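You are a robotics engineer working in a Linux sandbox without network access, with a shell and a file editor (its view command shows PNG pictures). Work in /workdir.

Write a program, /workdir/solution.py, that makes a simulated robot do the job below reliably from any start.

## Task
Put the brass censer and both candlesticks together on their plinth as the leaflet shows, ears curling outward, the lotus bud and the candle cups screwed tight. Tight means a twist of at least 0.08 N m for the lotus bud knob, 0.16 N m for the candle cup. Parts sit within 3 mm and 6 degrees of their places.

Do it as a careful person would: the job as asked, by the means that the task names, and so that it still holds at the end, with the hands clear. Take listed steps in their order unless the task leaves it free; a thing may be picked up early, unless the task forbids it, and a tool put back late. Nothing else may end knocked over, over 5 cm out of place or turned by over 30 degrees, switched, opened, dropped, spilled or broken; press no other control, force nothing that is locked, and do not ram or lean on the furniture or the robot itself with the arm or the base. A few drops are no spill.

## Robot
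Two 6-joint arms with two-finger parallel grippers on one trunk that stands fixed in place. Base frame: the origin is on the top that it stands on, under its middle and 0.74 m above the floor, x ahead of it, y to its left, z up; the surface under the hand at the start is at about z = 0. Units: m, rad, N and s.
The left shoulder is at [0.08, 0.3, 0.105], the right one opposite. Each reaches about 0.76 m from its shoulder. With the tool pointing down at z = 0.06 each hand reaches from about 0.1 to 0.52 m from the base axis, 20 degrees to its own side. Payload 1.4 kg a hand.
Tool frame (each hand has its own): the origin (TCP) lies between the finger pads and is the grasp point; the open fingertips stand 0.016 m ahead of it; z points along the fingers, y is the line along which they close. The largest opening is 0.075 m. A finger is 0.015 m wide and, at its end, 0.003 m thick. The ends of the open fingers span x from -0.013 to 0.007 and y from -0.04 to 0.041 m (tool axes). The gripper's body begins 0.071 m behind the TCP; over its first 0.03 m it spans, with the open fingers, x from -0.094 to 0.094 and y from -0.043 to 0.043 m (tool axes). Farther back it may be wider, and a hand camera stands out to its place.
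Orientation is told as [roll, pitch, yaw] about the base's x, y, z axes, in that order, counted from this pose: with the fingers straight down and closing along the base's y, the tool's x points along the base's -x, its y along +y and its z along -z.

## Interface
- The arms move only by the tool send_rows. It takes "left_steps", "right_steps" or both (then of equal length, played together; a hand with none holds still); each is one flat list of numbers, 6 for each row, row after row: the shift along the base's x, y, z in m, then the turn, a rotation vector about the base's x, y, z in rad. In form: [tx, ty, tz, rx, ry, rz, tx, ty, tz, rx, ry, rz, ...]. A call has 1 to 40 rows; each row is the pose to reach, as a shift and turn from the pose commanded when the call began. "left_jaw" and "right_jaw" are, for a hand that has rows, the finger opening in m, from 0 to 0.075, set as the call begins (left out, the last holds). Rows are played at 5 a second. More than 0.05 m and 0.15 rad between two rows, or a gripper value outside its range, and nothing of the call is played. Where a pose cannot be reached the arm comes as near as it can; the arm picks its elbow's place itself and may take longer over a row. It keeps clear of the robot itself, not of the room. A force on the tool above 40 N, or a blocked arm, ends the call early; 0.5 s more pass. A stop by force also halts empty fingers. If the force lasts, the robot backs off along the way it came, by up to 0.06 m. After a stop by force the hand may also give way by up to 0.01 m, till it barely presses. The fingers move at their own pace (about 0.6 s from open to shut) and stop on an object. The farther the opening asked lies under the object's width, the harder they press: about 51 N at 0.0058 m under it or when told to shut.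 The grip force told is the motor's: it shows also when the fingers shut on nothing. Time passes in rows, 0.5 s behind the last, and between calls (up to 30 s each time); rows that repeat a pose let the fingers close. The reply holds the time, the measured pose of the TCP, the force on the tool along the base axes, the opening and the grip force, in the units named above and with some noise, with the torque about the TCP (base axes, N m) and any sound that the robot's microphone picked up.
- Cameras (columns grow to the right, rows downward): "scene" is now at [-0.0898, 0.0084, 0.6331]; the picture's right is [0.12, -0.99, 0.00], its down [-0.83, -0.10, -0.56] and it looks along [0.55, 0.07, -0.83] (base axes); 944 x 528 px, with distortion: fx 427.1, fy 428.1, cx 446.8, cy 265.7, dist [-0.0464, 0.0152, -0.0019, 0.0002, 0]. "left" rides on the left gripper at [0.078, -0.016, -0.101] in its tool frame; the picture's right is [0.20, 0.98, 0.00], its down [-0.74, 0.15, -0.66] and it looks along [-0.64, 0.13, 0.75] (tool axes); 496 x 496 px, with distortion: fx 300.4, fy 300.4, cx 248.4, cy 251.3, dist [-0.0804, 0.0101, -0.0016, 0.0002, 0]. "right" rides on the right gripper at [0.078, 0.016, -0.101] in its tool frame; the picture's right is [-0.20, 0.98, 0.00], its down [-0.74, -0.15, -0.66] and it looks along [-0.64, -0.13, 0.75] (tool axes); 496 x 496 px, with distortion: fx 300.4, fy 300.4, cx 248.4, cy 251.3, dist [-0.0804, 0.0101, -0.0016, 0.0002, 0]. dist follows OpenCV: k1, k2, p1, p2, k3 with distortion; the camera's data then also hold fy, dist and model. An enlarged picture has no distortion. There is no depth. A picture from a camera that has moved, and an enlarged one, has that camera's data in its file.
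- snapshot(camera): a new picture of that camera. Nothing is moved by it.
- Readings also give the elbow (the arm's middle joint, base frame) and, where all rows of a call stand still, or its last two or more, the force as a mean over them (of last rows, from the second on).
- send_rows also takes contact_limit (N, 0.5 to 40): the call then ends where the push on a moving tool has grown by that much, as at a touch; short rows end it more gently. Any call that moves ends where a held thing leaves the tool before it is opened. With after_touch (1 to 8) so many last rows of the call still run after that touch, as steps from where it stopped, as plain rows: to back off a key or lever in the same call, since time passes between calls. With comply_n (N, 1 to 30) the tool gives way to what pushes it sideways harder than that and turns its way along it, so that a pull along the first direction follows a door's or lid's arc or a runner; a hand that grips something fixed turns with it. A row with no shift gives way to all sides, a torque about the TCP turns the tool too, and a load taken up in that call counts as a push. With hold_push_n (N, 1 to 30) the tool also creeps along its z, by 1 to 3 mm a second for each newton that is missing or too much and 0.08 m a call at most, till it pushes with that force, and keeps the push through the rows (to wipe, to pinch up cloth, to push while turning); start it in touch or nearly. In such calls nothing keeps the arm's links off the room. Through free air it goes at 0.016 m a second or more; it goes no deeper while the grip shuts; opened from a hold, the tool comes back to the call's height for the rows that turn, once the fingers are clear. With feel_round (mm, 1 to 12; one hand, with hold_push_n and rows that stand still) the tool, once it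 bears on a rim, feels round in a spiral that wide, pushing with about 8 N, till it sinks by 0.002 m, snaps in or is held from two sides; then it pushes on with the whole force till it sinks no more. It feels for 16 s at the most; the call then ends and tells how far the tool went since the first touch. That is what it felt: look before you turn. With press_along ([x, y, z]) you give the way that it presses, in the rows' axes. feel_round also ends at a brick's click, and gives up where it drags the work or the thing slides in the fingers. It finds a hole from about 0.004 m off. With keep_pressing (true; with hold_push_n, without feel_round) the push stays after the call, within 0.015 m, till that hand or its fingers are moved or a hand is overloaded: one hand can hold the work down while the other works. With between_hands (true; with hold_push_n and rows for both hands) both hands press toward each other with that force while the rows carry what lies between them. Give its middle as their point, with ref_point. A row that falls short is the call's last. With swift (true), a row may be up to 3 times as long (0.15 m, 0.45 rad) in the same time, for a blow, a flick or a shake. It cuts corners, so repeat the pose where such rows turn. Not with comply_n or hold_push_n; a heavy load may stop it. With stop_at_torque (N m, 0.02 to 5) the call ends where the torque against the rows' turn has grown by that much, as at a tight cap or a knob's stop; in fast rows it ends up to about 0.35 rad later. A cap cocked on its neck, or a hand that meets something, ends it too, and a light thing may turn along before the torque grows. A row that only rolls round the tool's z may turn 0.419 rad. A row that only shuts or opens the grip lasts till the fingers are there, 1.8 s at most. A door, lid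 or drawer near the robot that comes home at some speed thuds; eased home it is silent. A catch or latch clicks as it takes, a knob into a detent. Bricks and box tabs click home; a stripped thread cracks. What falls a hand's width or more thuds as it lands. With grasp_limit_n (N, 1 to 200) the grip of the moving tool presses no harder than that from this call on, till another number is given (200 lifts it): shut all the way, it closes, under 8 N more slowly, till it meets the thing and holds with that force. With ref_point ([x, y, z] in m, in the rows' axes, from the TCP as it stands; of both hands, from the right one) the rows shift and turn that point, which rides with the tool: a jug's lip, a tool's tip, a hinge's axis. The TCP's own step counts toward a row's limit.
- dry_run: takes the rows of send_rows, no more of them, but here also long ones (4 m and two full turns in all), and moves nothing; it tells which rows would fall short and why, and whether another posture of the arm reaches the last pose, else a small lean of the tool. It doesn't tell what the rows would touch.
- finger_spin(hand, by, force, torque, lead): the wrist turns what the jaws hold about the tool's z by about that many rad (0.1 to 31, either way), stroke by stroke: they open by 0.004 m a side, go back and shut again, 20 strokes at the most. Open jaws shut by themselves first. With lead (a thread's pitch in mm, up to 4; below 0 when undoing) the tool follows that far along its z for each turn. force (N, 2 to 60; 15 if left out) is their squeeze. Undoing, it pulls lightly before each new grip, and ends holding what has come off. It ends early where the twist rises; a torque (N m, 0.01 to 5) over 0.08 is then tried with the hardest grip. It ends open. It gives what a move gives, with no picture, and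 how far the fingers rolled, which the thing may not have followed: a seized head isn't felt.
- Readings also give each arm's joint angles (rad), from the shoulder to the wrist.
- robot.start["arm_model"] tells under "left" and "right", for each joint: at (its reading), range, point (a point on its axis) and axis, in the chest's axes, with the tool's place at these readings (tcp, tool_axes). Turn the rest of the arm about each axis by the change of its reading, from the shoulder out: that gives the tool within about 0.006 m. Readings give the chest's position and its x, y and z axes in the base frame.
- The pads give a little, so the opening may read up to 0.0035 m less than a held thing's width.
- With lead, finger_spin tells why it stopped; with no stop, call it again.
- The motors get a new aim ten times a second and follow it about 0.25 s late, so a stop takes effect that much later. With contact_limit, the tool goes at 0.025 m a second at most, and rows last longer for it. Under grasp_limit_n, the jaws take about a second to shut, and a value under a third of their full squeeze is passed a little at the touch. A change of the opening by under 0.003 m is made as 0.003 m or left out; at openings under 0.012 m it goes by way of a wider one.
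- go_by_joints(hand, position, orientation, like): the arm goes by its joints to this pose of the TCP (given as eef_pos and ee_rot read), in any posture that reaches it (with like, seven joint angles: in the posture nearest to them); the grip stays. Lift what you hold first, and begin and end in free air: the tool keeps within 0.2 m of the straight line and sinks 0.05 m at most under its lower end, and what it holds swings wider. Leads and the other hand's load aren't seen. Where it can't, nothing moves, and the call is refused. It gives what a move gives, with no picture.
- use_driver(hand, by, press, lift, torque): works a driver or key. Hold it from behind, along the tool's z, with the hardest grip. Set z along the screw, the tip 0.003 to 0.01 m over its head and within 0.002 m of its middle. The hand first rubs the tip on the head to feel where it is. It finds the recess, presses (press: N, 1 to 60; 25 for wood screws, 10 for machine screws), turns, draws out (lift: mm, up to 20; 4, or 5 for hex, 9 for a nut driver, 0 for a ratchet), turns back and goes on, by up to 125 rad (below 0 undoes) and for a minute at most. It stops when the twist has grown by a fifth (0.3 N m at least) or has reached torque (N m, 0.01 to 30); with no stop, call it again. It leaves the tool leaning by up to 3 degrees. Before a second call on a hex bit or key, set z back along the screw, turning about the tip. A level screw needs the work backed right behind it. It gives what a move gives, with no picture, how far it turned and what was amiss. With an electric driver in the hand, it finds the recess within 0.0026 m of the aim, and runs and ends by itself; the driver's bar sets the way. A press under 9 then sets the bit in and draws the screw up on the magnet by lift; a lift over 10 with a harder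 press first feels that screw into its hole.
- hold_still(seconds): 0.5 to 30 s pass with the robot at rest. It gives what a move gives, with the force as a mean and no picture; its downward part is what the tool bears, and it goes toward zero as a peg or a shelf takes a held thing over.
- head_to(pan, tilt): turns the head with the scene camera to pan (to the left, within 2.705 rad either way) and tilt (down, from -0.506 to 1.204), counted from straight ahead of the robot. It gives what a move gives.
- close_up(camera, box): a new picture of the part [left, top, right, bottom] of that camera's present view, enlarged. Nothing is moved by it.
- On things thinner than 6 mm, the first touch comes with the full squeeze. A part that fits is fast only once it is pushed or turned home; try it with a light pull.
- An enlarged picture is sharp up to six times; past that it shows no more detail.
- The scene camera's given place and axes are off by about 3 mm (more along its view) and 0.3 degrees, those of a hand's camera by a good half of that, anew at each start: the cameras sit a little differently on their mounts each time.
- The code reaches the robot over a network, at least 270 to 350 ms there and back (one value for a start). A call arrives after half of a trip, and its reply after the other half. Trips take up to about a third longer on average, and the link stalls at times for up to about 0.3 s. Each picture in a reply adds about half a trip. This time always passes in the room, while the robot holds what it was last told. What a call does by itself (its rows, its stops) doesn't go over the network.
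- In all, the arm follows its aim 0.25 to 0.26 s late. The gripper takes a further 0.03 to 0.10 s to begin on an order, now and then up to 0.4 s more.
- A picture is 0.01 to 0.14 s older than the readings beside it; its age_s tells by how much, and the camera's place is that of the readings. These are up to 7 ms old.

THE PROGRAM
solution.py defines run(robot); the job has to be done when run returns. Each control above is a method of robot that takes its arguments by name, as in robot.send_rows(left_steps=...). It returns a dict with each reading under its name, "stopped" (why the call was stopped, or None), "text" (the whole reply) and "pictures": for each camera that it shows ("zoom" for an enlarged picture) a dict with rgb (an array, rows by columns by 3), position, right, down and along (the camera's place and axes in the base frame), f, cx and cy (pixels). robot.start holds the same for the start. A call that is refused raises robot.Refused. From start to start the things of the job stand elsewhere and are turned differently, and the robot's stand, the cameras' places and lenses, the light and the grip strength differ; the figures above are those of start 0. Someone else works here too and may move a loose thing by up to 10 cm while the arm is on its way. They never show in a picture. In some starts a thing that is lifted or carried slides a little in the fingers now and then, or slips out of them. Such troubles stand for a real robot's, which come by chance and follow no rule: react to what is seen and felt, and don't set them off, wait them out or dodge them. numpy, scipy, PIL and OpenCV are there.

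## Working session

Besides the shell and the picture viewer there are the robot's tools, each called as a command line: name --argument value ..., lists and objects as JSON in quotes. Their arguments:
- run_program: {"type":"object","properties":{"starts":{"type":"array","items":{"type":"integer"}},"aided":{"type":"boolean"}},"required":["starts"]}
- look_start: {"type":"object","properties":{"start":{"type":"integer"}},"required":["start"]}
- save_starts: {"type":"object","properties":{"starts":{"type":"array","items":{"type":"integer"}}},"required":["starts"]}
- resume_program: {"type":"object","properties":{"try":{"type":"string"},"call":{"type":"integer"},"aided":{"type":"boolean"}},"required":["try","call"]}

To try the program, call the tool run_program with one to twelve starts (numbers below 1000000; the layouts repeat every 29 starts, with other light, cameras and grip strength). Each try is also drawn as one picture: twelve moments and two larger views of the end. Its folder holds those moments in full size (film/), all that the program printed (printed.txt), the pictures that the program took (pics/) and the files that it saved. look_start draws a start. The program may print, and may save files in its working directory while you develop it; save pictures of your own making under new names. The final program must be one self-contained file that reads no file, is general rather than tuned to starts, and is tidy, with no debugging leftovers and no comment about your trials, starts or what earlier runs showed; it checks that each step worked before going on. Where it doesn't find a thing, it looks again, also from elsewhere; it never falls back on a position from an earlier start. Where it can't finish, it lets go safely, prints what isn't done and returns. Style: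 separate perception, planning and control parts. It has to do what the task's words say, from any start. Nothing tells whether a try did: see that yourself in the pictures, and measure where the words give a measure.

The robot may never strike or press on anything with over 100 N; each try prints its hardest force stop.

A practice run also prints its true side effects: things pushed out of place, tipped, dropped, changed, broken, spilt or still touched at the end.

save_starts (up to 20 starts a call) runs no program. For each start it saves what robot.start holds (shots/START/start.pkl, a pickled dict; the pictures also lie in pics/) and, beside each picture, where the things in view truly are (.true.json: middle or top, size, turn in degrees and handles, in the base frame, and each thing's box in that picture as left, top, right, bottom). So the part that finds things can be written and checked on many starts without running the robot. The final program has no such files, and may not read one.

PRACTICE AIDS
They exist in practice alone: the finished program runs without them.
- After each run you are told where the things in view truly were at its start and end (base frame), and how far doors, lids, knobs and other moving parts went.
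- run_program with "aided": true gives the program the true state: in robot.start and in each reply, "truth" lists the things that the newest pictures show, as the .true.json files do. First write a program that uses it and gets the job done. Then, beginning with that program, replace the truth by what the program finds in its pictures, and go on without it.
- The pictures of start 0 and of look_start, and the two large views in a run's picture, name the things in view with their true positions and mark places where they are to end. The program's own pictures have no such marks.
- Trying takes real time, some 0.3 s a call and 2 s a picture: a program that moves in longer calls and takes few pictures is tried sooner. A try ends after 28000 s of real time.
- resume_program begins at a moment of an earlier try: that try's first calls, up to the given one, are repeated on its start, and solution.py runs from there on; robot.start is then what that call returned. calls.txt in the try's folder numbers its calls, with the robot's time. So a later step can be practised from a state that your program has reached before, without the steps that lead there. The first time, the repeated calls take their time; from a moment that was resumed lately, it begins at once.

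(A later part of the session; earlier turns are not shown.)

```bash
cd /workdir && cat src/60_drive.py
```

```text
# =============================================================================
# Control: talking to the robot
# =============================================================================

def line_between(start, end, speed):
    """Poses along a straight way, about speed (m) apart; the last step is a short one."""
    step = difference(end, start)
    count = int(max(norm(step[:3]) / speed, norm(step[3:]) / min(6 * speed, 0.1))) + 1
    shares = np.r_[(np.arange(count) + 0.6) / count, 1.0]
    return np.array([nudge(start, share * step) for share in shares])


def step_sizes(poses):
    """Length and angle of each step in a row of poses."""
    spins = Rotation.from_matrix(poses[1:, :3, :3] @ np.swapaxes(poses[:-1, :3, :3], 1, 2))
    return norm(np.diff(poses[:, :3, 3], axis=0)), spins.magnitude()


class Driver:
    """Keeps the robot's readings and commands, moves its hands, and takes its pictures.

    A hand's payload is what its motors' aims are set to bear, in kg; a negative one presses down.
    Its trim is added to the aims, and its correction to the calibrated pose; both are learnt on the spot.
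    """

    BACKLASH = 0.0026
    FRICTION = np.array([3, 4, 4, 4, 3, 3]) * 1e-3
    FRESH_DOUBT, DRIFT = spread(1.1, 1.1, 1.1, 0.2, 0.2, 0.2), spread(0.4, 0.4, 0.4, 0.06, 0.06, 0.06)

    def __init__(self, robot):
        self.robot = robot
        self.rig = Rig(robot.start)
        self.arms = self.rig.arms
        self.readings = robot.start
        self.q = {side: self.read_angles(side) for side in SIDES}
        self.command = dict(self.q)
        self.lag = dict.fromkeys(SIDES, 0.0)
        self.payload = dict.fromkeys(SIDES, 0.0)
        self.load_point = {side: np.zeros(3) for side in SIDES}
        self.trim, self.trim_doubt, self.correction, self.doubt = {}, {}, {}, {}
        for side in SIDES:
            self.start_afresh(side)
        self.lenses = dict(robot.start["pictures"])

    def start_afresh(self, side):
        self.trim[side], self.trim_doubt[side] = np.zeros(6), 1.0
        self.correction[side], self.doubt[side] = np.eye(4), self.FRESH_DOUBT

    def adopt(self, views):
        """Corrects the hands' poses by their cameras' fitted ones."""
        for view in views:
            if view.camera != "scene":
                self.correction[view.camera] = view.pose @ inverse(self.rig.camera_pose(view, self.payload[view.camera]))
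                self.doubt[view.camera] = view.doubt

    def read_angles(self, side):
        spin = Rotation.from_euler("xyz", self.readings[side + "_ee_rot"]).as_matrix()
        return self.arms[side].angles_at(make_pose(spin, self.readings[side + "_eef_pos"]) @ FINGERS_DOWN,
                                         np.delete(self.readings[side + "_joint angles"], 2))

    def frames(self, side):
        """Where the arm's joints and its tool truly are."""
        return self.correction[side] @ self.arms[side].true_frames(self.q[side], self.lag[side], self.payload[side])

    def pose(self, side):
        return self.frames(side)[6]

    def width(self, side):
        return self.readings[side + "_width"]

    def call(self, name, passed=None, **arguments):
        try:
            reply = getattr(self.robot, name)(**arguments)
        except self.robot.Refused as refusal:
            raise Trouble(f"the robot refused {name}: {refusal}") from refusal
        if "left_eef_pos" in reply:
            self.readings = reply
            for side in SIDES:
                self.note_angles(side, self.read_angles(side), (passed or {}).get(side, []))
        return reply

    def note_angles(self, side, q, passed=()):
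        """Keeps new motor angles, and follows the first joint through its backlash."""
        turns = [angle for angle in passed if abs(angle - q[0]) > 0.02]
        for step in np.diff([self.q[side][0], *turns, q[0]]):
            self.lag[side] = float(np.clip(self.lag[side] - step / self.BACKLASH, -1, 1))
        self.q[side] = q

    def play(self, side, path, jaw=None, **options):
        """Plays rows of motor aims. Returns why they were stopped, if they were."""
        arm, corners = self.arms[side], np.r_[[self.command[side]], path]
        lengths, angles = step_sizes(arm.forward(corners))
        counts = np.maximum(lengths / 0.044, angles / 0.138).astype(int) + 1
        path = np.concatenate([np.linspace(a, b, n + 1)[1:] for a, b, n in zip(corners, corners[1:], counts)])
        if jaw is not None:
            options[side + "_jaw"] = float(jaw)
        for rows in np.array_split(path, range(40, len(path), 40)):
            origin = arm.forward(self.command[side])
            options[side + "_steps"] = np.ravel([difference(pose, origin) for pose in arm.forward(rows)]).tolist()
            reply = self.call("send_rows", {side: rows[:, 0]}, **options)
            self.command[side] = rows[-1]
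            stopped = reply["stopped"] or ("out of reach" if "out of reach" in reply["text"] else None)
            if stopped:
                self.relax(side)
                return stopped
        return None

    def relax(self, side):
        """Sets the robot's command, and the one kept here, to where the arm is."""
        self.payload[side], self.trim[side] = max(self.payload[side], 0.0), np.zeros(6)
        limits = JOINT_RANGE + [0.01, -0.01]
        self.command[side] = np.clip(self.q[side] + self.bearing(side, self.q[side]), *limits.T)
        pose = self.arms[side].forward(self.command[side])
        angles = Rotation.from_matrix((pose @ FINGERS_DOWN)[:3, :3]).as_euler("xyz")
        with contextlib.suppress(Trouble):
            self.call("go_by_joints", hand=side, position=pose[:3, 3].tolist(), orientation=angles.tolist(),
                      like=np.insert(self.command[side], 2, 0).tolist())

    def bearing(self, side, q, payload=None):
        """The lead of the motors' aims that bears a payload."""
        payload = self.payload[side] if payload is None else payload
        return self.arms[side].lead(q, self.load_point[side], np.multiply.outer(payload, GRAVITY * UP))

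    def swing(self, side, waypoints, speed=0.035, jaw=None):
        """Takes the arm along a polyline of joint angles, easing in and out."""
        corners = np.r_[[self.q[side]], np.reshape(waypoints, (-1, 6))]
        dense = np.concatenate([np.linspace(a, b, 12, endpoint=False) for a, b in zip(corners, corners[1:])]
                               + [corners[-1:]])
        lengths, angles = step_sizes(self.arms[side].forward(dense))
        cost = np.r_[0, np.cumsum(np.maximum(lengths / speed, angles / 0.125) + 1e-9)]
        ramp = 0.35 * np.arange(1.0, np.ceil(cost[-1]) + 3)
        pace = np.minimum(1, np.minimum(ramp, ramp[::-1]))
        q = np.array([np.interp(np.cumsum(pace) / pace.sum() * cost[-1], cost, column) for column in dense.T]).T
        self.start_afresh(side)
        return self.play(side, q + self.bearing(side, q), jaw)

    def trace(self, side, poses, payloads=None, learn=False, **options):
        """Takes the tool through true poses, making up for load, friction and backlash.

        With learn, the miss at the end goes into a running mean that trims later moves.
        """
        arm = self.arms[side]
        payloads = np.broadcast_to(self.payload[side] if payloads is None else payloads, len(poses))
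        last, *q = arm.solve(inverse(self.correction[side]) @ np.r_[[self.pose(side)], poses], 0.0,
                             np.r_[self.payload[side], payloads])
        if (arm.margin(np.array(q)) < -0.03).any():
            raise Trouble(f"the {side} arm cannot follow its way")
        senses = [np.zeros(6)]
        for angles in q:
            moved = np.clip(np.nan_to_num(angles - last) / 0.002, -1, 1)
            senses.append(np.clip(senses[-1] + 2 * moved * (abs(moved) > 0.4), -1, 1))
            last = np.where(abs(moved) <= 0.4, last, angles)
        senses, q = np.array(senses[1:]), np.array(q)
        q[:, 0] += arm.errors[48] * (senses[:, 0] - self.lag[side] * (1 - abs(senses[:, 0])))
        self.trim_doubt[side] += 0.06 + 5 * abs(payloads[-1] - self.payload[side])
        self.payload[side] = float(payloads[-1])
        self.doubt[side] = self.doubt[side] + self.DRIFT * min(1, 0.3 + 30 * norm(poses[-1, :3, 3] - self.pose(side)[:3, 3]))
        stopped = self.play(side, q + self.bearing(side, q, payloads) + self.trim[side] + senses * self.FRICTION,
                            **options)
        if learn and not stopped:
            self.trim_doubt[side] /= 1 + self.trim_doubt[side]
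            self.trim[side] = self.trim[side] + self.trim_doubt[side] * (q[-1] - self.q[side])
        return stopped

    def glide(self, side, pose, speed=0.012, learn=True, payload=None, late=False, **options):
        """Takes the tool straight to a true pose, by speed (m) a row at most.

        A new payload is taken up in the first rows, or with late in the last ones.
        """
        poses, old = line_between(self.pose(side), pose, speed), self.payload[side]
        ramp = (len(poses) - 2, len(poses)) if late else (0, min(3, len(poses)))
        payloads = np.interp(np.arange(len(poses)) + 1, ramp, (old, old if payload is None else payload))
        return self.trace(side, poses, payloads, learn, **options)

    def can_reach(self, side, poses):
        """Whether the robot itself finds that it can take the tool through true poses."""
        arm = self.arms[side]
        q = arm.solve(np.array(poses))
        if (arm.margin(q) < 0).any():
            return False
        rows = [difference(pose, arm.forward(self.command[side])) for pose in arm.forward(q + self.bearing(side, q))]
        return "fall short" not in self.call("dry_run", **{side + "_steps": np.ravel(rows).tolist()})["text"]

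    def set_jaw(self, side, width):
        return self.play(side, np.tile(self.command[side], (4, 1)), width)

    def turn_head(self, pan, tilt):
        self.call("head_to", pan=float(pan), tilt=float(tilt))
        return self.snapshot("scene")

    def snapshot(self, camera):
        self.lenses[camera] = self.call("snapshot", camera=camera)["pictures"][camera]
        return self.view_of(self.lenses[camera], camera)

    def view_of(self, picture, camera):
        view = self.rig.view(picture, camera, self.q.get(camera), self.lag.get(camera), self.payload.get(camera))
        if camera != "scene":
            self.note_angles(camera, view.q)
            view.pose, view.doubt = self.correction[camera] @ view.pose, self.doubt[camera]
        return view

    def wide_view(self, camera):
        """The camera's lens at its present pose, to work out what it would show."""
        view = self.rig.view(self.lenses[camera], camera, self.q.get(camera))
        if camera != "scene":
            view.pose = self.pose(camera) @ self.rig.mounts[camera]
        return view

    def close_up(self, camera, points, border=0.012):
        """An enlarged picture of points with a border (m) around them; None if they are out of view."""
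        wide = self.wide_view(camera)
        pixels = wide.pixels(points)
        pixels = pixels[wide.inside(pixels, -40)]
        if not len(pixels):
            return None
        pad = border * wide.scale_at(np.mean(points, 0))
        low, high = pixels.min(0) - pad, pixels.max(0) + pad
        half = np.minimum(np.maximum((high - low) / 2, wide.size.min() / 12), wide.size / 2)
        middle = np.clip((low + high) / 2, half, wide.size - half)
        box = np.round(np.r_[middle - half, middle + half]).astype(int).tolist()
        return self.view_of(self.call("close_up", camera=camera, box=box)["pictures"]["zoom"], camera)


class Mover:
    """Takes the arms through free air."""

    def __init__(self, driver, scene, rng):
        self.driver, self.scene, self.rng = driver, scene, rng

    def grip(self, side):
        return self.scene.grip if self.scene.grip and self.scene.grip.side == side else None

    def bodies(self, side):
        """An arm as it stands, with the part in its hand."""
        frames, grip = self.driver.frames(side), self.grip(side)
        if grip:
            grip.part.pose = frames[6] @ grip.pose
        return robot_bodies(side, frames, self.driver.width(side)) + ([grip.part] if grip else [])

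    def obstacles(self, side):
        return self.scene.things() + self.bodies(OTHER[side])

    def gaps(self, side, q):
        return clearance(self.driver.arms[side], q, self.driver.width(side), self.obstacles(side), self.grip(side))

    def backed_off(self, side, tool):
        """A pose back along the fingers from a tool pose, as far as the joints and the things around allow."""
        arm, shares = self.driver.arms[side], np.array([1, 0.75, 0.5, 0.25, 0])
        ways = np.array([arm.eased(tool @ shift(z=-back), tool[:3, 3], SWAY * back) for back in shares * BACK_OFF])
        q = arm.solve(ways)
        roomy = (arm.margin(q) > JOINT_MARGIN) & (self.gaps(side, np.nan_to_num(q)) > 0)
        return ways[np.argmax(4 * (arm.margin(q) > 0) + 2 * (shares >= 0.5) + roomy)]

    def route(self, side, goal, jaw=0.0):
        """Postures, close together, along a clear way to a goal."""
        start = self.driver.q[side]
        if np.isnan(goal).any():
            raise Trouble(f"the {side} arm does not reach there")
        corners = Router(self.driver.arms[side], start, goal, max(jaw, self.driver.width(side)), self.obstacles(side),
                         self.grip(side), self.scene.floor()).route(self.rng)
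        if corners is None:
            self.back_out(side)
            raise Trouble(f"the {side} arm has no clear way")
        return np.concatenate([np.linspace(a, b, 11)[1:] for a, b in zip([start, *corners], corners)])

    def follow(self, side, route, jaw=None):
        grip = self.grip(side)
        self.check(side, self.driver.swing(side, route, 0.028 if grip else 0.038, jaw))

    def check(self, side, stopped=None):
        """Raises Trouble if the gripped part has left its hand, or an arm's move was stopped."""
        grip, let_slip = self.scene.grip, self.grip(side) and "left the tool" in str(stopped)
        if let_slip or (grip and self.driver.width(grip.side) < 0.35 * grip.hold.width):
            self.scene.forget(grip.part)
            self.driver.payload[grip.side] = 0.0
            raise Trouble(f"the {grip.part.shape.name} slipped out of the fingers")
        if stopped:
            raise Trouble(f"the {side} arm was stopped: {stopped}")

    def back_out(self, side):
        """Frees an arm that stands too close to something, by a short way up and back."""
        q = self.driver.q[side][None]
        postures = waypoints_near(self.driver.arms[side], q, 60, self.rng)
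        if self.gaps(side, q)[0] < LEAST_GAP / 2 and len(postures):
            gaps = sum(share * self.gaps(side, q + share * (postures - q)) for share in (0.25, 0.5, 1))
            self.follow(side, postures[gaps.argmax()])

    def travel(self, side, goal, jaw=None):
        if abs(self.driver.q[side] - goal).max() > 0.03:
            self.follow(side, self.route(side, goal, jaw or 0.0), jaw)

    def rise(self, side):
        """Takes a hand up above all parts by a short way."""
        arm, q = self.driver.arms[side], self.driver.q[side]
        if self.driver.pose(side)[2, 3] > 0.21:
            return
        postures = waypoints_between(arm, np.array([q, q]), 200, 0.7, self.rng)
        postures = postures[(arm.forward(postures)[:, 2, 3] > 0.22) & (self.gaps(side, postures) > 0.02)]
        if len(postures):
            self.travel(side, postures[norm((postures - q) * JOINT_WEIGHTS).argmin()])

    def park(self, side):
        if self.scene.missing():
            self.rise(side)
        self.travel(side, parked(self.driver.arms[side]))
```

```bash
cd /workdir && grep -n "def spun" -A6 src/*.py; grep -c '#D$' src/*.py; awk 'length>120 && !/#D$/ {print FILENAME":"FNR": "length}' src/*.py | wc -l;  awk 'length>125 && !/#D$/ {print FILENAME":"FNR": "length}' src/*.py | wc -l
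```

```text
src/40_find.py:256:def spun(body, angle):
src/40_find.py-257-    """A body's pose turned about the vertical through its middle."""
src/40_find.py-258-    return shift(*body.middle) @ turn(2, angle) @ shift(*-body.middle) @ body.pose
src/40_find.py-259-
src/40_find.py-260-
src/40_find.py-261-def identify(view, place, radius, guesses, known):
src/40_find.py-262-    """The part that best explains a blob in an enlarged view; None if none does."""
src/00_head.py:0
src/10_arm.py:0
src/20_shapes.py:0
src/21_parts.py:0
src/22_hand.py:0
src/23_scene.py:0
src/30_view.py:0
src/35_fit.py:2
src/40_find.py:0
src/50_plan.py:0
src/55_grasp.py:0
src/56_planner.py:0
src/60_drive.py:0
src/70_look.py:14
src/75_hands.py:12
src/80_job.py:8
29
8
```

```bash
cd /workdir && cat dev/ed.py; awk 'length>120 && !/#D$/ {print FILENAME":"FNR": "$0}' src/*.py; grep -n '#D$' src/35_fit.py
cat > dev/unused.py <<'E'
import ast,sys,collections
src=open(sys.argv[1]).read(); t=ast.parse(src)
loads=collections.Counter(); defs=[]
for n in ast.walk(t):
    if isinstance(n,ast.Name):
        if isinstance(n.ctx,ast.Load): loads[n.id]+=1
        else: defs.append((n.id,n.lineno))
    elif isinstance(n,ast.Attribute):
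        if isinstance(n.ctx,ast.Load): loads[n.attr]+=1
        else: defs.append((n.attr,n.lineno))
    elif isinstance(n,(ast.FunctionDef,ast.ClassDef)): defs.append((n.name,n.lineno))
    elif isinstance(n,ast.alias): defs.append(((n.asname or n.name).split('.')[0],n.lineno))
print('never read:',sorted({d for d in defs if not loads[d[0]] and d[0] not in('_','__init__','run')}))
for f in ast.walk(t):
    if isinstance(f,ast.FunctionDef):
        L={n.id for n in ast.walk(f) if isinstance(n,ast.Name) and isinstance(n.ctx,ast.Load)}
        S={n.id for n in ast.walk(f) if isinstance(n,ast.Name) and isinstance(n.ctx,ast.Store)}|{a.arg for a in f.args.args}
        if S-L-{'_','self'}: print(f.name,f.lineno,S-L-{'_','self'})
import builtins
names={d[0] for d in defs}|set(dir(builtins))|{a.arg for f in ast.walk(t) if isinstance(f,(ast.FunctionDef,ast.Lambda)) for a in f.args.args+f.args.kwonlyargs+[x for x in (f.args.vararg,f.args.kwarg) if x]}|{h.name for h in ast.walk(t) if isinstance(h,ast.ExceptHandler)}
print('undefined:',{n.id for n in ast.walk(t) if isinstance(n,ast.Name) and n.id not in names})
E
cat src/[0-8]*.py | grep -v '#D$' > /tmp/clean.py; python3 dev/unused.py /tmp/clean.py
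```

```text
def sub(f,a,b,c=1):
    f=f if '/' in f else __import__('glob').glob(f'/workdir/src/{f}*')[0]
    s=open(f).read(); assert a in s,(f,a); open(f,'w').write(s.replace(a,b,c))
def between(f,a,b,new):
    f=f if '/' in f else __import__('glob').glob(f'/workdir/src/{f}*')[0]
    s=open(f).read(); i=s.index(a); j=s.index(b,i+1) if b else len(s); open(f,'w').write(s[:i]+new+s[j:])
src/10_arm.py:93:         return np.nan_to_num(np.min([to_ends, 0.3 * (q[..., 2] - STRAIGHT_ELBOW - 0.18), 5 * (outreach - 0.03)], 0), nan=-1)
src/21_parts.py:4:     corners = np.concatenate([block(length - a * radius, width - b * radius, (bottom + c * radius, top - c * radius))[0].corners
src/21_parts.py:19:               + lathe([(20.4, 12.5), (13.3, 22), (12, 28), (13.9, 36), (22, 43), (22, 45)]) + block(23.8, 13.4, (45, 55)),
src/21_parts.py:23:              + lathe([(21, 10), (27.1, 15), (35.8, 20), (42.4, 31), (43.5, 38), (42.6, 47), (35.4, 58), (25, 65)], give=0.02)
src/21_parts.py:24:              + lathe([(27.9, 65), (27.9, 75)]) + block((43, 61.4), 15.7, (28, 51.5)) + block((-61.4, -43), 15.7, (28, 51.5)),
src/21_parts.py:56:              lathe([(12.5, 0), (12.5, 3), (8.5, 6), (8.5, 16), (11.5, 19), (8.5, 22), (8.5, 32), (12.5, 35), (12.5, 38)]),
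src/22_hand.py:46: MOUNTS = Shape("arm mounts", sum((block((24, 96), (y - 100, y + 100), (0, 60), "robot", None) for y in (-300, 300)), []))
src/35_fit.py:260:                 noise = np.hypot(np.hypot(0.3 if stage else 1.5, ROUGHNESS[body.shape.look] * outline.scale), 0.8 * give)
src/40_find.py:24:     evidence = ((red - green > 0.03 * (red + green)) & (red - green > 1.3 * (green - blue))) * 1.0 - table_coloured(colours)
src/40_find.py:54:     return Body(Shape("leaflet", [Piece(np.array([(x, y, z) for x, z in side for y in span]) * MM, "paper", None)]), frame)
src/40_find.py:167:         self.merit = self.outline + 40 * (self.brass - bare) - min(1.2 * self.moved / MM, 14) - min(norm(swing) / DEG, 16)
src/40_find.py:190:     """Slides each guess, a (shape, rest), over a blob. Returns the bodies that match best, and the best of each shape."""
src/40_find.py:228:     """For each body: how much of it shows beside all else, how much of that is brass, and how much bare table or wood."""
src/50_plan.py:128:             pairs += [(steps[:, node].argmin(), node) for node in np.argsort(steps.min(0))[:50] if steps[:, node].min() < np.inf]
src/55_grasp.py:77:             sight = unit(apply(inverse(tools), self.pose[:3, 3]) - LENS * [1, arm.sign, 1]) @ (LENS_AXIS * [1, arm.sign, 1])
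src/55_grasp.py:203:         grasps += [Grasp(side, hold, pose, hold.cost + (6 * MM / gap) ** 2) for pose, gap in zip(poses, gaps) if gap > LEAST_GAP]
src/56_planner.py:128:             return 1.001 * cost[pair] + sum(cost[a, b] for a, b in pairs if a is not pair[0] and b.seat is not pair[1].seat)
src/56_planner.py:181:             if handover := cheapest([way(source.grasps(arm), target, things, 2 * LEAST_GAP) for arm in self.arms.values()]):
src/56_planner.py:227:         held = [tool_pose([0, 0, 0], 0, tilt) @ turn(2, roll) @ grip.pose for tilt in (0, 0.5, 1) for roll in (0, 1.5, -1.5)]
src/60_drive.py:53:                 self.correction[view.camera] = view.pose @ inverse(self.rig.camera_pose(view, self.payload[view.camera]))
src/60_drive.py:157:         self.doubt[side] = self.doubt[side] + self.DRIFT * min(1, 0.3 + 30 * norm(poses[-1, :3, 3] - self.pose(side)[:3, 3]))
src/70_look.py:50:             driver.swing(side, [arm.backward(tool_pose([*place, *way[:1]], 0, way[1])) for way in ((0.165, 0.15), (0.23, 0.6))])
src/70_look.py:89:         views = [self.driver.close_up("scene", apply(plinth.pose, [[x, 0, PLINTH_TOP]]), 0.085) for x in (-0.125, 0, 0.125)]
src/70_look.py:90:         plinth.pose, plinth.doubt = standing(*plinth.pose[:2, 3], 0, yaw_of(plinth.pose)), spread(5, 5, 0.15, 0.03, 0.03, 2)
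src/70_look.py:119:                 lookouts.append((*best_lookout(arm, driver.wide_view(side), driver.rig.mounts[side], driver.wide_view("scene").eye,
src/70_look.py:177:         view, known, plinth = self.driver.close_up(camera, place[None], radius + 0.035), self.blockers(), self.scene.plinth.part
src/70_look.py:184:                                                   for rest in shape.rests for height in (0, PLINTH_TOP)[:1 + on_plinth]], known)
src/75_hands.py:299:         self.mover.check(side, self.driver.trace(side, self.stroke_poses(seat, grasp, azimuths), jaw=grasp.hold.opening))
src/80_job.py:107:         return [f"{seat.shape.name} not {'tight' if seat.part else 'in place'}" for seat in self.scene.seats if not seat.done]
166:    rod_shift.last = score  #D
281:    fit_bodies.found = {k: (*v, None) for k, v in found.items()}  #D
never read: [('__len__', 1211)]
brass_blobs 1430 {'count'}
fit 2879 {'tag'}
undefined: set()
```

```bash
cd /workdir && cat src/30_view.py src/35_fit.py
```

```text
# =============================================================================
# Perception: pictures and calibration
# =============================================================================

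def told_pose(picture):
    """The camera's pose as the robot tells it: x right, y down, z along the view."""
    axes = np.c_[picture["right"], picture["down"], picture["along"]]
    return make_pose(Rotation.from_matrix(axes).as_matrix(), picture["position"])


class View:
    """A picture with its lens, the best known pose of its camera, and the covariance of that pose."""

    def __init__(self, picture, camera, pose=None, q=None, lag=0.0):
        self.rgb = picture.get("rgb")
        self.camera, self.q, self.lag = camera, q, lag
        self.told = told_pose(picture)
        self.pose = self.told if pose is None else pose
        self.doubt = spread(0.3, 0.3, 0.3, 0.03, 0.03, 0.03)
        self.focal = np.array([picture["f"], picture.get("fy", picture["f"])], float)
        self.centre = np.array([picture["cx"], picture["cy"]], float)
        self.distortion = np.array(picture.get("dist", np.zeros(5)), float)
        self.size = np.array(self.rgb.shape[1::-1])
        self.slopes = {}

    def smooth(self):
        return cv2.GaussianBlur(self.rgb.astype(np.float32), (0, 0), 0.7)

    @property
    def eye(self):
        return self.pose[:3, 3]

    def scale_at(self, point):
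        """Pixels to a metre at a point."""
        return self.focal[0] / max(norm(point - self.eye), 0.05)

    def patch(self, middle, half, factor):
        """The square of this view around a pixel, scaled by factor; half is half its new side."""
        patch = copy.copy(self)
        corner = np.asarray(middle) * factor - half
        patch.size = np.full(2, 2 * half)
        source = cv2.GaussianBlur(self.rgb, (0, 0), 0.4 / factor) if factor < 0.7 else self.rgb
        patch.rgb = patch.smooth = cv2.warpAffine(source, np.c_[np.eye(2) * factor, -corner], patch.size.tolist())
        patch.focal, patch.centre, patch.slopes = self.focal * factor, self.centre * factor - corner, {}
        return patch

    def zoomed(self, pose, point, span):
        """This lens at another pose, enlarged to show about span (m) around a point."""
        view, local = copy.copy(self), apply(inverse(pose), point)
        view.pose, view.distortion, view.focal = pose, np.zeros(5), self.size * local[2] / span
        view.centre = self.size / 2 - view.focal * local[:2] / local[2]
        return view

    def colours_at(self, points):
        """The colours at a grid of points; black where they are out of view."""
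        return cv2.remap(self.smooth, self.pixels(points).astype(np.float32), None, cv2.INTER_LINEAR)

    def pixels(self, points):
        """Pixels of points in the base frame; far outside for points behind the camera."""
        local = apply(inverse(self.pose), points)
        flat = np.clip(local[..., :2] / np.maximum(local[..., 2:], 1e-3), -3, 3)
        if self.distortion.any():
            k1, k2, p1, p2, k3 = self.distortion
            x, y = flat[..., 0], flat[..., 1]
            r = np.minimum(x * x + y * y, 2.0)
            flat = flat * (1 + r * (k1 + r * (k2 + r * k3)))[..., None] + np.stack(
                [2 * p1 * x * y + p2 * (r + 2 * x * x), p1 * (r + 2 * y * y) + 2 * p2 * x * y], -1)
        return np.where(local[..., 2:] > 1e-3, flat * self.focal + self.centre, -1e4)

    def inside(self, pixels, border=0):
        return ((pixels >= border) & (pixels <= self.size - 1 - border)).all(-1)

    def flatten(self, pixels):
        """Pixels as undistorted points on the plane z = 1 of the camera."""
        flat = (np.asarray(pixels, float).reshape(-1, 1, 2) - self.centre) / self.focal
        return cv2.undistortPointsIter(flat, np.eye(3), self.distortion, None, None, (3, 30, 1e-9))[:, 0]

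    def rays(self, pixels):
        flat = self.flatten(pixels)
        return unit(np.c_[flat, np.ones(len(flat))]) @ self.pose[:3, :3].T

    def on_level(self, pixels, height=0.0):
        """Where the rays through pixels meet the level plane at height."""
        rays = self.rays(pixels)
        return self.eye + rays * ((height - self.eye[2]) / np.minimum(rays[:, 2], -1e-3))[:, None]


def level_grid(xs, ys, step, height):
    """Points on a level plane, rows along y and columns along x."""
    x, y = np.meshgrid(np.arange(*xs, step), np.arange(*ys, step))
    return np.dstack([x, y, np.full_like(x, height)])


def white_balance(view):
    """Gains that give the table its usual blue-grey in this camera."""
    colours = view.colours_at(level_grid((0.1, 0.5), (-0.45, 0.45), 0.01, 0.0)).reshape(-1, 3)
    colours = colours[(colours.mean(1) > 60) & (colours.mean(1) < 170)]
    hues = colours / colours.mean(1, keepdims=True)
    hues = hues[hues[:, 2] - hues[:, 0] >= np.percentile(hues[:, 2] - hues[:, 0], 35)]
    return np.array([0.905, 1.02, 1.075]) / np.median(hues, 0)


def past_fingers(view):
    """The part of a wide picture that open fingers leave free."""
    mask = np.full(view.size[::-1], view.camera == "scene", np.uint8)
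    width, height = view.size
    mask[:int(0.37 * height)] = mask[:int(0.75 * height), int(0.37 * width):int(0.63 * width)] = 1
    return mask


def find_features(view):
    grey = cv2.cvtColor(view.rgb, cv2.COLOR_RGB2GRAY)
    finder = cv2.SIFT_create(1200, contrastThreshold=0.012, enable_precise_upscale=True)
    points, codes = finder.detectAndCompute(grey, past_fingers(view))
    if len(points) < 2:
        return np.zeros((0, 2)), np.zeros((0, 128), np.float32)
    return view.flatten([p.pt for p in points]), np.sqrt(codes / codes.sum(1, keepdims=True))


def match_features(first, second):
    """Index pairs of features that look alike and fit one two-view geometry."""
    if min(len(first[0]), len(second[0])) < 12:
        return []
    likeness = first[1] @ second[1].T
    index, best = np.arange(len(likeness)), likeness.argmax(1)
    top = likeness[index, best]
    mutual = top >= likeness.max(0)[best]
    likeness[index, best] = 0
    good = index[mutual & (1 - top < 0.55 * (1 - likeness.max(1)))]
    if len(good) < 12:
        return []
    _, kept = cv2.findEssentialMat(first[0][good], second[0][best[good]], np.eye(3), cv2.RANSAC, 0.99, 0.003, 200)
    if kept is None or kept.sum() < 12:
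        return []
    good = good[kept[:, 0] > 0]
    return list(zip(good, best[good]))


def track_features(views):
    """Features seen in three or more views: first guesses of their places, and their sightings."""
    features = [find_features(view) for view in views]
    parent = {}

    def root(node):
        while parent.setdefault(node, node) != node:
            parent[node] = node = parent[parent[node]]
        return node

    for i, j in itertools.combinations(range(len(views)), 2):
        if views[i].pose[:3, 2] @ views[j].pose[:3, 2] > 0.4:
            for a, b in match_features(features[i], features[j]):
                first, second = root((i, a)), root((j, b))
                parent[first] = second
    tracks = {}
    for node in list(parent):
        tracks.setdefault(root(node), []).append(node)
    places, sightings = [], []
    for track in tracks.values():
        if len(track) < 3 or len({i for i, _ in track}) < len(track):
            continue
        eyes = np.array([views[i].pose[:3, 3] for i, _ in track])
        rays = unit(np.array([views[i].pose[:3, :3] @ np.r_[features[i][0][k], 1] for i, k in track]))
        across = np.eye(3) - rays[:, :, None] * rays[:, None, :]
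        place = np.linalg.solve(across.sum(0) + 1e-3 * np.eye(3),
                                np.einsum("nij,nj->i", across, eyes) + 1e-3 * (eyes[0] + rays[0]))
        if ((place - eyes) * rays).sum(1).min() < 0.15:
            place = eyes[0] + 3 * rays[0]
        sightings += [(i, len(places), *features[i][0][k]) for i, k in track]
        places.append(place)
    return np.array(places), np.array(sightings)


class Rig:
    """Turns told camera poses into true ones, once calibrated from overlapping pictures."""

    JOINT_SCATTER = np.array([0.06, 0.015, 0.015, 0.03, 0.04, 0.04]) * DEG
    HEAD_SPREAD = np.r_[3 * MM, 3 * MM, 6 * MM, [0.3 * DEG] * 3]

    def __init__(self, start):
        self.arms = {side: Arm(side) for side in SIDES}
        self.told_mounts = {}
        for side in SIDES:
            model = start["arm_model"][side]
            axes = Rotation.from_matrix(np.array(model["tool_axes"]).T).as_matrix()
            tool = make_pose(axes, start[side + "_eef_pos"])
            self.told_mounts[side] = inverse(tool) @ told_pose(start["pictures"][side])
        self.mounts = dict(self.told_mounts)
        self.gains = {camera: white_balance(View(picture, camera)) for camera, picture in start["pictures"].items()}
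        self.head_error = np.zeros(6)
        self.levelling = np.eye(4)
        self.landmarks = np.zeros((0, 3))

    def view(self, picture, camera, q, lag=0.0, payload=0.0):
        view = View(picture, camera, lag=lag)
        view.rgb = cv2.transform(view.rgb, np.diag(self.gains[camera]))
        if camera != "scene":
            view.q = self.arms[camera].angles_at(view.told @ inverse(self.told_mounts[camera]), q)
        view.pose = self.camera_pose(view, payload)
        return view

    def camera_pose(self, view, payload=0.0):
        if view.camera == "scene":
            return self.levelling @ view.told @ nudge(np.eye(4), self.head_error)
        return self.arms[view.camera].true_pose(view.q, view.lag, payload) @ self.mounts[view.camera]

    def scatter(self, view):
        """Covariance of a camera's true pose about the calibrated one."""
        floor = np.diag(np.r_[[0.15 * MM] * 3, [0.02 * DEG] * 3] ** 2)
        if view.camera == "scene":
            return floor
        steps = self.arms[view.camera].jacobian(view.q, view.pose[:3, 3]) * self.JOINT_SCATTER
        return floor + steps @ steps.T

    def move_frame(self, change):
        """Carries the whole calibration into a corrected base frame."""
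        self.levelling = change @ self.levelling
        self.landmarks = apply(change, self.landmarks)
        for arm in self.arms.values():
            errors = arm.errors.copy()
            errors[:6] = difference(change @ arm.true_links[0], arm.links[0])
            arm.set_errors(errors)

    def model_terms(self, views, poses):
        """Normal equations that tie the cameras' poses to the arms' and head's errors."""
        count, per_arm = 6 * len(views), len(Arm.ERROR_MEAN)
        slots = {"left": slice(count, count + per_arm), "right": slice(count + per_arm, count + 2 * per_arm),
                 "scene": slice(count + 2 * per_arm, None)}
        leeway = np.r_[Arm.error_spread(), Arm.error_spread(), self.HEAD_SPREAD]
        away = np.r_[np.concatenate([self.arms[s].errors - Arm.ERROR_MEAN for s in SIDES]), self.head_error]
        normal = np.diag(np.r_[np.zeros(count), leeway ** -2.0])
        slope = np.r_[np.zeros(count), away / leeway ** 2]
        for i, (view, pose) in enumerate(zip(views, poses)):
            view.pose = self.camera_pose(view)
            rows = np.zeros((6, len(slope)))
            rows[:, 6 * i:6 * i + 6] = np.eye(6)
            if view.camera == "scene":
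                rows[:, slots["scene"]] = -np.kron(np.eye(2), view.told[:3, :3])
            else:
                arm = self.arms[view.camera]
                rows[:, slots[view.camera]] = -arm.error_jacobian(view.q, view.lag, view.pose[:3, 3])
            used = np.flatnonzero(rows.any(0))
            weighted = rows[:, used].T @ np.linalg.inv(self.scatter(view))
            normal[np.ix_(used, used)] += weighted @ rows[:, used]
            slope[used] += weighted @ difference(pose, view.pose)
        return normal, slope, slots

    def calibrate(self, views):
        """Bundle adjustment. Returns how many sightings fit in each view."""
        places, sightings = track_features(views)
        if len(places) < 50:
            return np.zeros(len(views), int)
        seen_by, seen, flat = sightings[:, 0].astype(int), sightings[:, 1].astype(int), sightings[:, 2:]
        focal = np.array([view.focal[0] for view in views])[seen_by]
        poses, count = np.array([view.pose for view in views]), 6 * len(views)
        rows = np.arange(2 * len(seen))
        for step in range(24):
            reach = places[seen] - poses[seen_by, :3, 3]
            local = np.einsum("nij,ni->nj", poses[seen_by, :3, :3], reach)
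            depth = np.maximum(local[:, 2:], 0.03)
            residual = (local[:, :2] / depth - flat) * focal[:, None]
            miss, tolerance = norm(residual), max(0.5, 30 * 0.7 ** step)
            weight = (local[:, 2] > 0.03) / np.sqrt(1 + (miss / tolerance) ** 2) / max(0.5, tolerance / 3)
            lens = np.concatenate([np.tile(np.eye(2), (len(seen), 1, 1)), -(local[:, :2] / depth)[..., None]], 2)
            by_place = np.einsum("nak,njk->naj", lens * (focal * weight / depth[:, 0])[:, None, None],
                                 poses[seen_by, :3, :3])
            by_camera = np.concatenate([-by_place, np.cross(by_place, reach[:, None])], 2)
            cameras, points = (
                sparse.csr_matrix((block.ravel(), (rows.repeat(width), (width * index.repeat(2)[:, None]
                                                                       + np.arange(width)).ravel())),
                                  shape=(len(rows), width * total))
                for block, index, width, total in ((by_camera, seen_by, 6, len(views)),
                                                   (by_place, seen, 3, len(places))))
            residual = (residual * weight[:, None]).ravel()
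            blocks = np.eye(3) * (30 / np.maximum(norm(places), 0.5) ** 2)[:, None, None]
            np.add.at(blocks, seen, np.einsum("nai,naj->nij", by_place, by_place))
            solved = sparse.bsr_matrix((np.linalg.inv(blocks), np.arange(len(places)), np.arange(len(places) + 1)))
            coupling, pull = cameras.T @ points, points.T @ residual
            normal, slope, slots = self.model_terms(views, poses)
            normal[:count, :count] += (cameras.T @ cameras - coupling @ solved @ coupling.T).toarray()
            slope[:count] += cameras.T @ residual - coupling @ (solved @ pull)
            change = -np.linalg.solve(normal, slope)
            places -= (solved @ (pull + coupling.T @ change[:count])).reshape(-1, 3)
            poses = np.array([nudge(pose, c) for pose, c in zip(poses, change[:count].reshape(-1, 6))])
            self.head_error = self.head_error + change[slots["scene"]]
            for side, arm in self.arms.items():
                arm.set_errors(arm.errors + change[slots[side]])
        for view, pose in zip(views, poses):
            view.pose = pose
        self.landmarks = places[np.bincount(seen[miss < 1], minlength=len(places)) >= 4]
        return np.bincount(seen_by[miss < 1], minlength=len(views))


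# =============================================================================
< truncated lines 295-316 >
...ble."""
    red, green, blue = (rgb[..., i].astype(np.float32) for i in range(3))
    if look == "brass":
        return np.clip((np.minimum(green, 1.1 * red) - blue) / (green + blue + 16) / 0.3, 0, 1.3)
    if look == "wood":
        return np.clip((red - np.minimum(green, blue)) / (red + blue + 16) / 0.12 + 0.4, 0, 1.3)
    return np.zeros_like(red)


def hulls_of(view, body):
    """For each piece: its corners on the picture's hull, in order, and their pixels."""
    pixels, first, hulls = view.pixels(apply(body.pose, body.shape.corners)), 0, []
    for piece in body.shape.pieces:
        own = pixels[first:first + len(piece.corners)]
        first += len(own)
        order = cv2.convexHull(own.astype(np.float32), returnPoints=False)[:, 0] if own.min() > -9e3 else []
        hulls.append((order, own[order]))
    return hulls


def paint(mask, hulls):
    for _, pixels in hulls:
        if len(pixels) > 2:
            cv2.fillConvexPoly(mask, np.round(pixels * 16).astype(np.int32), 1, shift=4)
    return mask


def silhouette(view, bodies):
    mask = np.zeros(view.size[::-1], np.uint8)
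    for body in bodies:
        pixels = view.pixels(body.box)
        if (pixels.max(0) > 0).all() and (pixels.min(0) < view.size).all():
            paint(mask, hulls_of(view, body))
    return mask


def hidden(eye, points, bodies, margin=0.0):
    """Which points have one of the bodies, grown by margin, between them and the eye."""
    out = np.zeros(len(points), bool)
    for body in bodies:
        back = inverse(body.pose)
        start = apply(back, eye)
        ways = apply(back, points) - start
        along = np.clip((body.shape.middle - start) @ ways.T / (ways ** 2).sum(1), 0, 1)
        near = np.flatnonzero(norm(start + along[:, None] * ways - body.shape.middle) < body.shape.radius + margin)
        for piece in body.shape.pieces if len(near) else ():
            height, rate = piece.planes[:, :3] @ start + piece.planes[:, 3] - margin, ways[near] @ piece.planes[:, :3].T
            cross = -height / np.where(abs(rate) < 1e-12, 1e-12, rate)
            enter = np.where(rate <= -1e-12, cross, 0.1).max(1)
            leave = np.where(rate > -1e-12, cross, 1).min(1)
            out[near] |= np.maximum(enter, 0.1) < np.minimum(leave, 1 - 3 * MM / norm(ways[near]))
    return out


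class Outline:
    """Points on the visible outer outline of a body in a view, with their outward normals."""

    def __init__(self, view, body, others=(), count=220):
        hulls = hulls_of(view, body)
        extent = np.ptp(np.clip(view.pixels(body.box), 0, view.size), axis=0).sum()
        gap = max(1.0, 2 * extent / count)
        columns = []
        for piece, (order, pixels) in zip(body.shape.pieces, hulls):
            if piece.give is None or len(order) < 3:
                continue
            sides = np.roll(pixels, -1, 0) - pixels
            run = np.r_[0, np.cumsum(norm(sides))]
            marks = np.arange(gap * (0.37 * len(columns) % 1), run[-1], gap)
            edge = np.minimum(np.searchsorted(run, marks, "right") - 1, len(order) - 1)
            start, end = order[edge], np.roll(order, -1)[edge]
            share = ((marks - run[edge]) / np.maximum(norm(sides)[edge], 1e-9))[:, None]
            normals = unit(sides[edge])[:, ::-1] * [1, -1]
            normals *= np.sign(((pixels[edge] - pixels.mean(0)) * normals).sum(1))[:, None]
            grazing = piece.round & (piece.corners[start, 2] != piece.corners[end, 2])
            columns.append((piece.corners[start] * (1 - share) + piece.corners[end] * share, normals,
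                            np.maximum(piece.give, 0.012 * grazing), np.full(len(marks), piece.look)))
        if not columns:
            columns = [(np.zeros((0, 3)), np.zeros((0, 2)), np.zeros(0), np.zeros(0, str))]
        points, normals, give, looks = (np.concatenate(c) for c in zip(*columns))
        places = apply(body.pose, points)
        pixels = view.pixels(places)
        own = paint(np.zeros(view.size[::-1], np.uint8), hulls)
        alike = silhouette(view, [o for o in others if o.shape.look == body.shape.look])

        def covered(mask, distance):
            spot = np.clip(np.round(pixels + distance * normals).astype(int), 0, view.size - 1)
            return mask[spot[:, 1], spot[:, 0]] > 0

        keep = view.inside(pixels, 3) & ~covered(own, 1.6) & ~covered(own, 3.5)
        self.whole = max(keep.sum(), 1)
        keep &= ~covered(alike, 0) & ~covered(alike, 4)
        keep[keep] = ~hidden(view.eye, places[keep], others, 0.7 * MM)
        self.points, self.normals, self.give, self.looks = points[keep], normals[keep], give[keep], looks[keep]
        self.pixels = pixels[keep]
        self.scale = view.scale_at(body.middle)
        self.spacing = gap / self.scale

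    def __len__(self):
        return len(self.points)


def tint_slopes(view, look, shrink):
    """Gradient of the tint, in a picture made smaller by shrink; its length is at most 1."""
    key = look, shrink
    if key not in view.slopes:
        small = view.rgb if shrink == 1 else cv2.resize(view.rgb, None, fx=1 / shrink, fy=1 / shrink,
                                                        interpolation=cv2.INTER_AREA)
        level = cv2.GaussianBlur(np.minimum(tint(small, look), 1), (0, 0), 1.0)
        slope = np.dstack([cv2.Sobel(level, cv2.CV_32F, 1, 0), cv2.Sobel(level, cv2.CV_32F, 0, 1)]) / 8
        view.slopes[key] = slope / np.sqrt((slope ** 2).sum(2, keepdims=True) + 0.1 ** 2)
    return view.slopes[key]


def best_shift(view, outline, reach, shrink=None):
    """The shift in pixels, within reach, that lays an outline best on the picture, and its score."""
    look = max(ROUGHNESS, key=lambda look: (outline.looks == look).sum())
    shrink = shrink or max(1, int(round(reach / 12)), int(outline.scale / 1500))
    slopes, used = tint_slopes(view, look, shrink), outline.looks == look
    steps = np.arange(-int(reach / shrink) - 1, int(reach / shrink) + 2)
    spots = np.round((outline.pixels[used] + 0.5) / shrink - 0.5).astype(int)
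    columns = np.clip(spots[:, :1] + steps, 0, slopes.shape[1] - 1)
    rows = np.clip(spots[:, 1:] + steps, 0, slopes.shape[0] - 1)
    facing = -np.einsum("nrck,nk->nrc", slopes[rows[:, :, None], columns[:, None, :]],
                        outline.normals[used].astype(np.float32))
    score = (np.maximum(facing, 0) ** 2).sum(0) / max(len(facing), 8)
    score *= 1 - 0.1 * (steps[:, None] ** 2 + steps ** 2) / steps[-1] ** 2
    row, column = np.unravel_index(score.argmax(), score.shape)
    return np.array([steps[column], steps[row]]) * float(shrink), float(score.max())


def rod_shift(view, pixels, normals, reach):
    """The shift in pixels, across a rod and within reach, that lays both its sides best on edges; None if none does."""
    across = np.linalg.svd(normals, full_matrices=False)[2][0]
    sides = [normals @ across > 0.9, normals @ across < -0.9]
    if min(side.sum() for side in sides) < 6:
        return None
    steps = np.arange(-int(reach) - 2, int(reach) + 2.1, 0.5)
    colours = cv2.remap(view.smooth, (pixels[:, None] + steps[:, None] * across).astype(np.float32), None,
                        cv2.INTER_LINEAR, borderMode=cv2.BORDER_REPLICATE)
    contrast = norm(colours[:, 4:] - colours[:, :-4]) / (colours[:, 2:-2].mean(2) + 40)
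    peaks = contrast ** 2 / (contrast ** 2 + 0.06 ** 2) * (contrast >= maximum_filter1d(contrast, 3))
    edges = gaussian_filter1d(maximum_filter1d(peaks, 5), 2)
    score = np.sqrt(edges[sides[0]].mean(0) * edges[sides[1]].mean(0)) * (1 - 0.1 * (steps[2:-2] / reach) ** 2)
    rod_shift.last = score  #D
    return steps[2 + score.argmax()] * across if score.max() > 0.3 else None


def rough_edges(view, outline, reach, offsets, weights):
    """Edges for the first stages of a fit, in which a steel rod is matched as a whole."""
    steel = outline.looks == "steel"
    move = rod_shift(view, outline.pixels[steel], outline.normals[steel], reach) if steel.any() else None
    weights[steel] = 0
    if move is not None:
        offsets[steel, 0], weights[steel, 0] = outline.normals[steel] @ move, 1
    return offsets, weights


def edges_near(view, outline, reach):
    """For each outline point, the likeliest edges along its normal: offsets (px) and weights."""
    offsets = np.arange(-reach - 5, reach + 5.1, 0.5, dtype=np.float32)
    line = outline.pixels[:, None] + offsets[:, None] * outline.normals[:, None]
    sideways = outline.normals[:, None, ::-1] * [1, -1]
    colours = sum(cv2.remap(view.smooth, (line + s * sideways).astype(np.float32), None, cv2.INTER_LINEAR,
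                            borderMode=cv2.BORDER_REPLICATE) for s in (-1.2, 0, 1.2)) / 3
    level = np.zeros(colours.shape[:2], np.float32)
    for look in set(outline.looks):
        level[outline.looks == look] = np.minimum(tint(colours[outline.looks == look], look), 1)
    slope = norm(colours[:, 4:] - colours[:, :-4])[:, 7:-7]
    left, here, right = slope[:, :-2], slope[:, 1:-1], slope[:, 2:]
    inner = np.maximum(level[:, :-20], level[:, 5:-15])
    outer = np.minimum(level[:, 15:-5], level[:, 20:])
    sense = np.clip(0.25 + 1.5 * (inner - outer), 0.03, 1) * np.clip(1.25 - outer, 0.1, 1)
    sense[outline.looks == "steel"] = 0.6
    contrast = here / (colours[:, 10:-10].mean(2) + 40)
    weight = sense * contrast ** 2 / (contrast ** 2 + 0.06 ** 2) * (here >= left) * (here > right)
    place = offsets[10:-10] + 0.25 * (left - right) / np.minimum(left - 2 * here + right, -1e-6)
    best = np.argsort(-weight, 1)[:, :3]
    weight = np.take_along_axis(weight, best, 1)
    return np.where(weight > 0, np.take_along_axis(place, best, 1), 0), weight


def fit_bodies(bodies, views, others=(), reach=0.004):
    """Moves bodies and cameras, within their doubts, so that the outlines lie on the pictures' edges.

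    reach is how far off a body may be. Sets each body's pose, doubt, shown (the share of its outline
    that is not hidden), support (the share of that which was found), borne_out (how well each point
    was found, in the views that agree) and evidence (by what length the found outline outweighs the
    rest). Returns copies of the views with their new poses and doubts.
    """
    views = [copy.copy(view) for view in views]
    things = list(bodies) + views
    priors = [thing.pose for thing in things]
    pairs = list(itertools.product(range(len(views)), range(len(bodies))))
    posed = 6 * len(things)
    stiffness = block_diag(*[np.linalg.inv(thing.doubt) for thing in things],
                           np.eye(len(pairs)), np.eye(len(pairs)) / 1.2 ** 2)
    extra, links = np.zeros(2 * len(pairs)), np.eye(len(stiffness))
    for v, b in pairs:
        if bodies[b].hand == views[v].camera:
            first = 6 * (len(bodies) + v)
            links[6 * b:6 * b + 6, first:first + 6] = -lever(shift(*views[v].eye), bodies[b].pose[:3, 3])
    stiffness = links.T @ stiffness @ links
    normal, found = stiffness, {}
    for stage, (search, width) in enumerate(((0, 3.0), (6, 2.5), (4, 1.4), (3, 0.9))):
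        sets = []
        for pair, (v, b) in enumerate(pairs):
            view, body = views[v], bodies[b]
            outline = Outline(view, body, [o for o in bodies if o is not body] + list(others))
            if len(outline) < 10:
                continue
            grow = max(1.0, outline.scale / 3500)
            if stage == 0:
                move, score = best_shift(view, outline, reach * outline.scale)
                offsets, weights = (outline.normals @ move)[:, None], np.full((len(outline), 1), float(score > 0.12))
            else:
                offsets, weights = edges_near(view, outline, int(search * grow))
            if stage < 2:
                offsets, weights = rough_edges(view, outline, reach * outline.scale, offsets, weights)
            sets.append((pair, outline, offsets, weights, width * grow))
        for _ in range(2 if stage == 0 else 4):
            away = np.r_[np.concatenate([difference(t.pose, p) for t, p in zip(things, priors)]), extra]
            normal, slope, found = stiffness.copy(), stiffness @ away, {}
            for pair, outline, offsets, weights, sigma in sets:
                v, b = pairs[pair]
                view, body = views[v], bodies[b]
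                places = apply(body.pose, outline.points)
                local = apply(inverse(view.pose), places)
                pull = np.c_[outline.normals, -(outline.normals * local[:, :2]).sum(1) / local[:, 2]]
                pull = (pull * view.focal[0] / local[:, 2:]) @ view.pose[:3, :3].T
                give = outline.give * abs((pull @ body.pose[:3, :3])[:, :2] * outline.points[:, :2]).sum(1)
                bias, swell, blur = pair, len(pairs) + pair, np.hypot(0.25, EDGE_BIAS * outline.scale)
                moved = ((view.pixels(places) - outline.pixels) * outline.normals).sum(1) + extra[bias] * blur
                misses = (moved + give * (extra[swell] - 1))[:, None] - offsets
                widths = np.hypot(sigma, give)[:, None] if stage else np.full((len(outline), 1), 1e3)
                odds = weights * np.exp(-0.5 * (misses / widths) ** 2)
                trust = odds.sum(1) / (odds.sum(1) + 0.12)
                miss = (odds * misses).sum(1) / (odds.sum(1) + 1e-9)
                noise = np.hypot(np.hypot(0.3 if stage else 1.5, ROUGHNESS[body.shape.look] * outline.scale), 0.8 * give)
                weight = trust / noise ** 2 * EDGE_POINTS / max(len(outline), 100)
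                rows = np.c_[pull, np.cross(places - body.pose[:3, 3], pull),
                             -pull, -np.cross(places - view.eye, pull), np.full(len(pull), blur), give]
                used = np.r_[6 * b + np.arange(6), 6 * (len(bodies) + v) + np.arange(6), posed + bias, posed + swell]
                normal[np.ix_(used, used)] += rows.T @ (rows * weight[:, None])
                slope[used] += rows.T @ (weight * miss)
                found[v, b] = outline, trust
            change = -np.linalg.solve(normal, slope)
            for thing, step in zip(things, change[:posed].reshape(-1, 6)):
                thing.pose = nudge(thing.pose, step)
            extra += change[posed:]
    covariance = np.linalg.inv(normal)
    for index, thing in enumerate(things):
        thing.doubt = covariance[6 * index:6 * index + 6, 6 * index:6 * index + 6]
    for b, body in enumerate(bodies):
        seen = [(outline, trust) for (_, own), (outline, trust) in found.items() if own == b]
        body.shown = max((len(outline) / outline.whole for outline, _ in seen), default=0.0)
        body.support = float(np.concatenate([trust for _, trust in seen]).mean()) if seen else 0.0
        body.borne_out = np.concatenate([[]] + [trust for _, trust in seen if trust.mean() > 0.45])
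        body.evidence = sum((trust - 0.55).sum() * outline.spacing for outline, trust in seen)
    fit_bodies.found = {k: (*v, None) for k, v in found.items()}  #D
    return views
```

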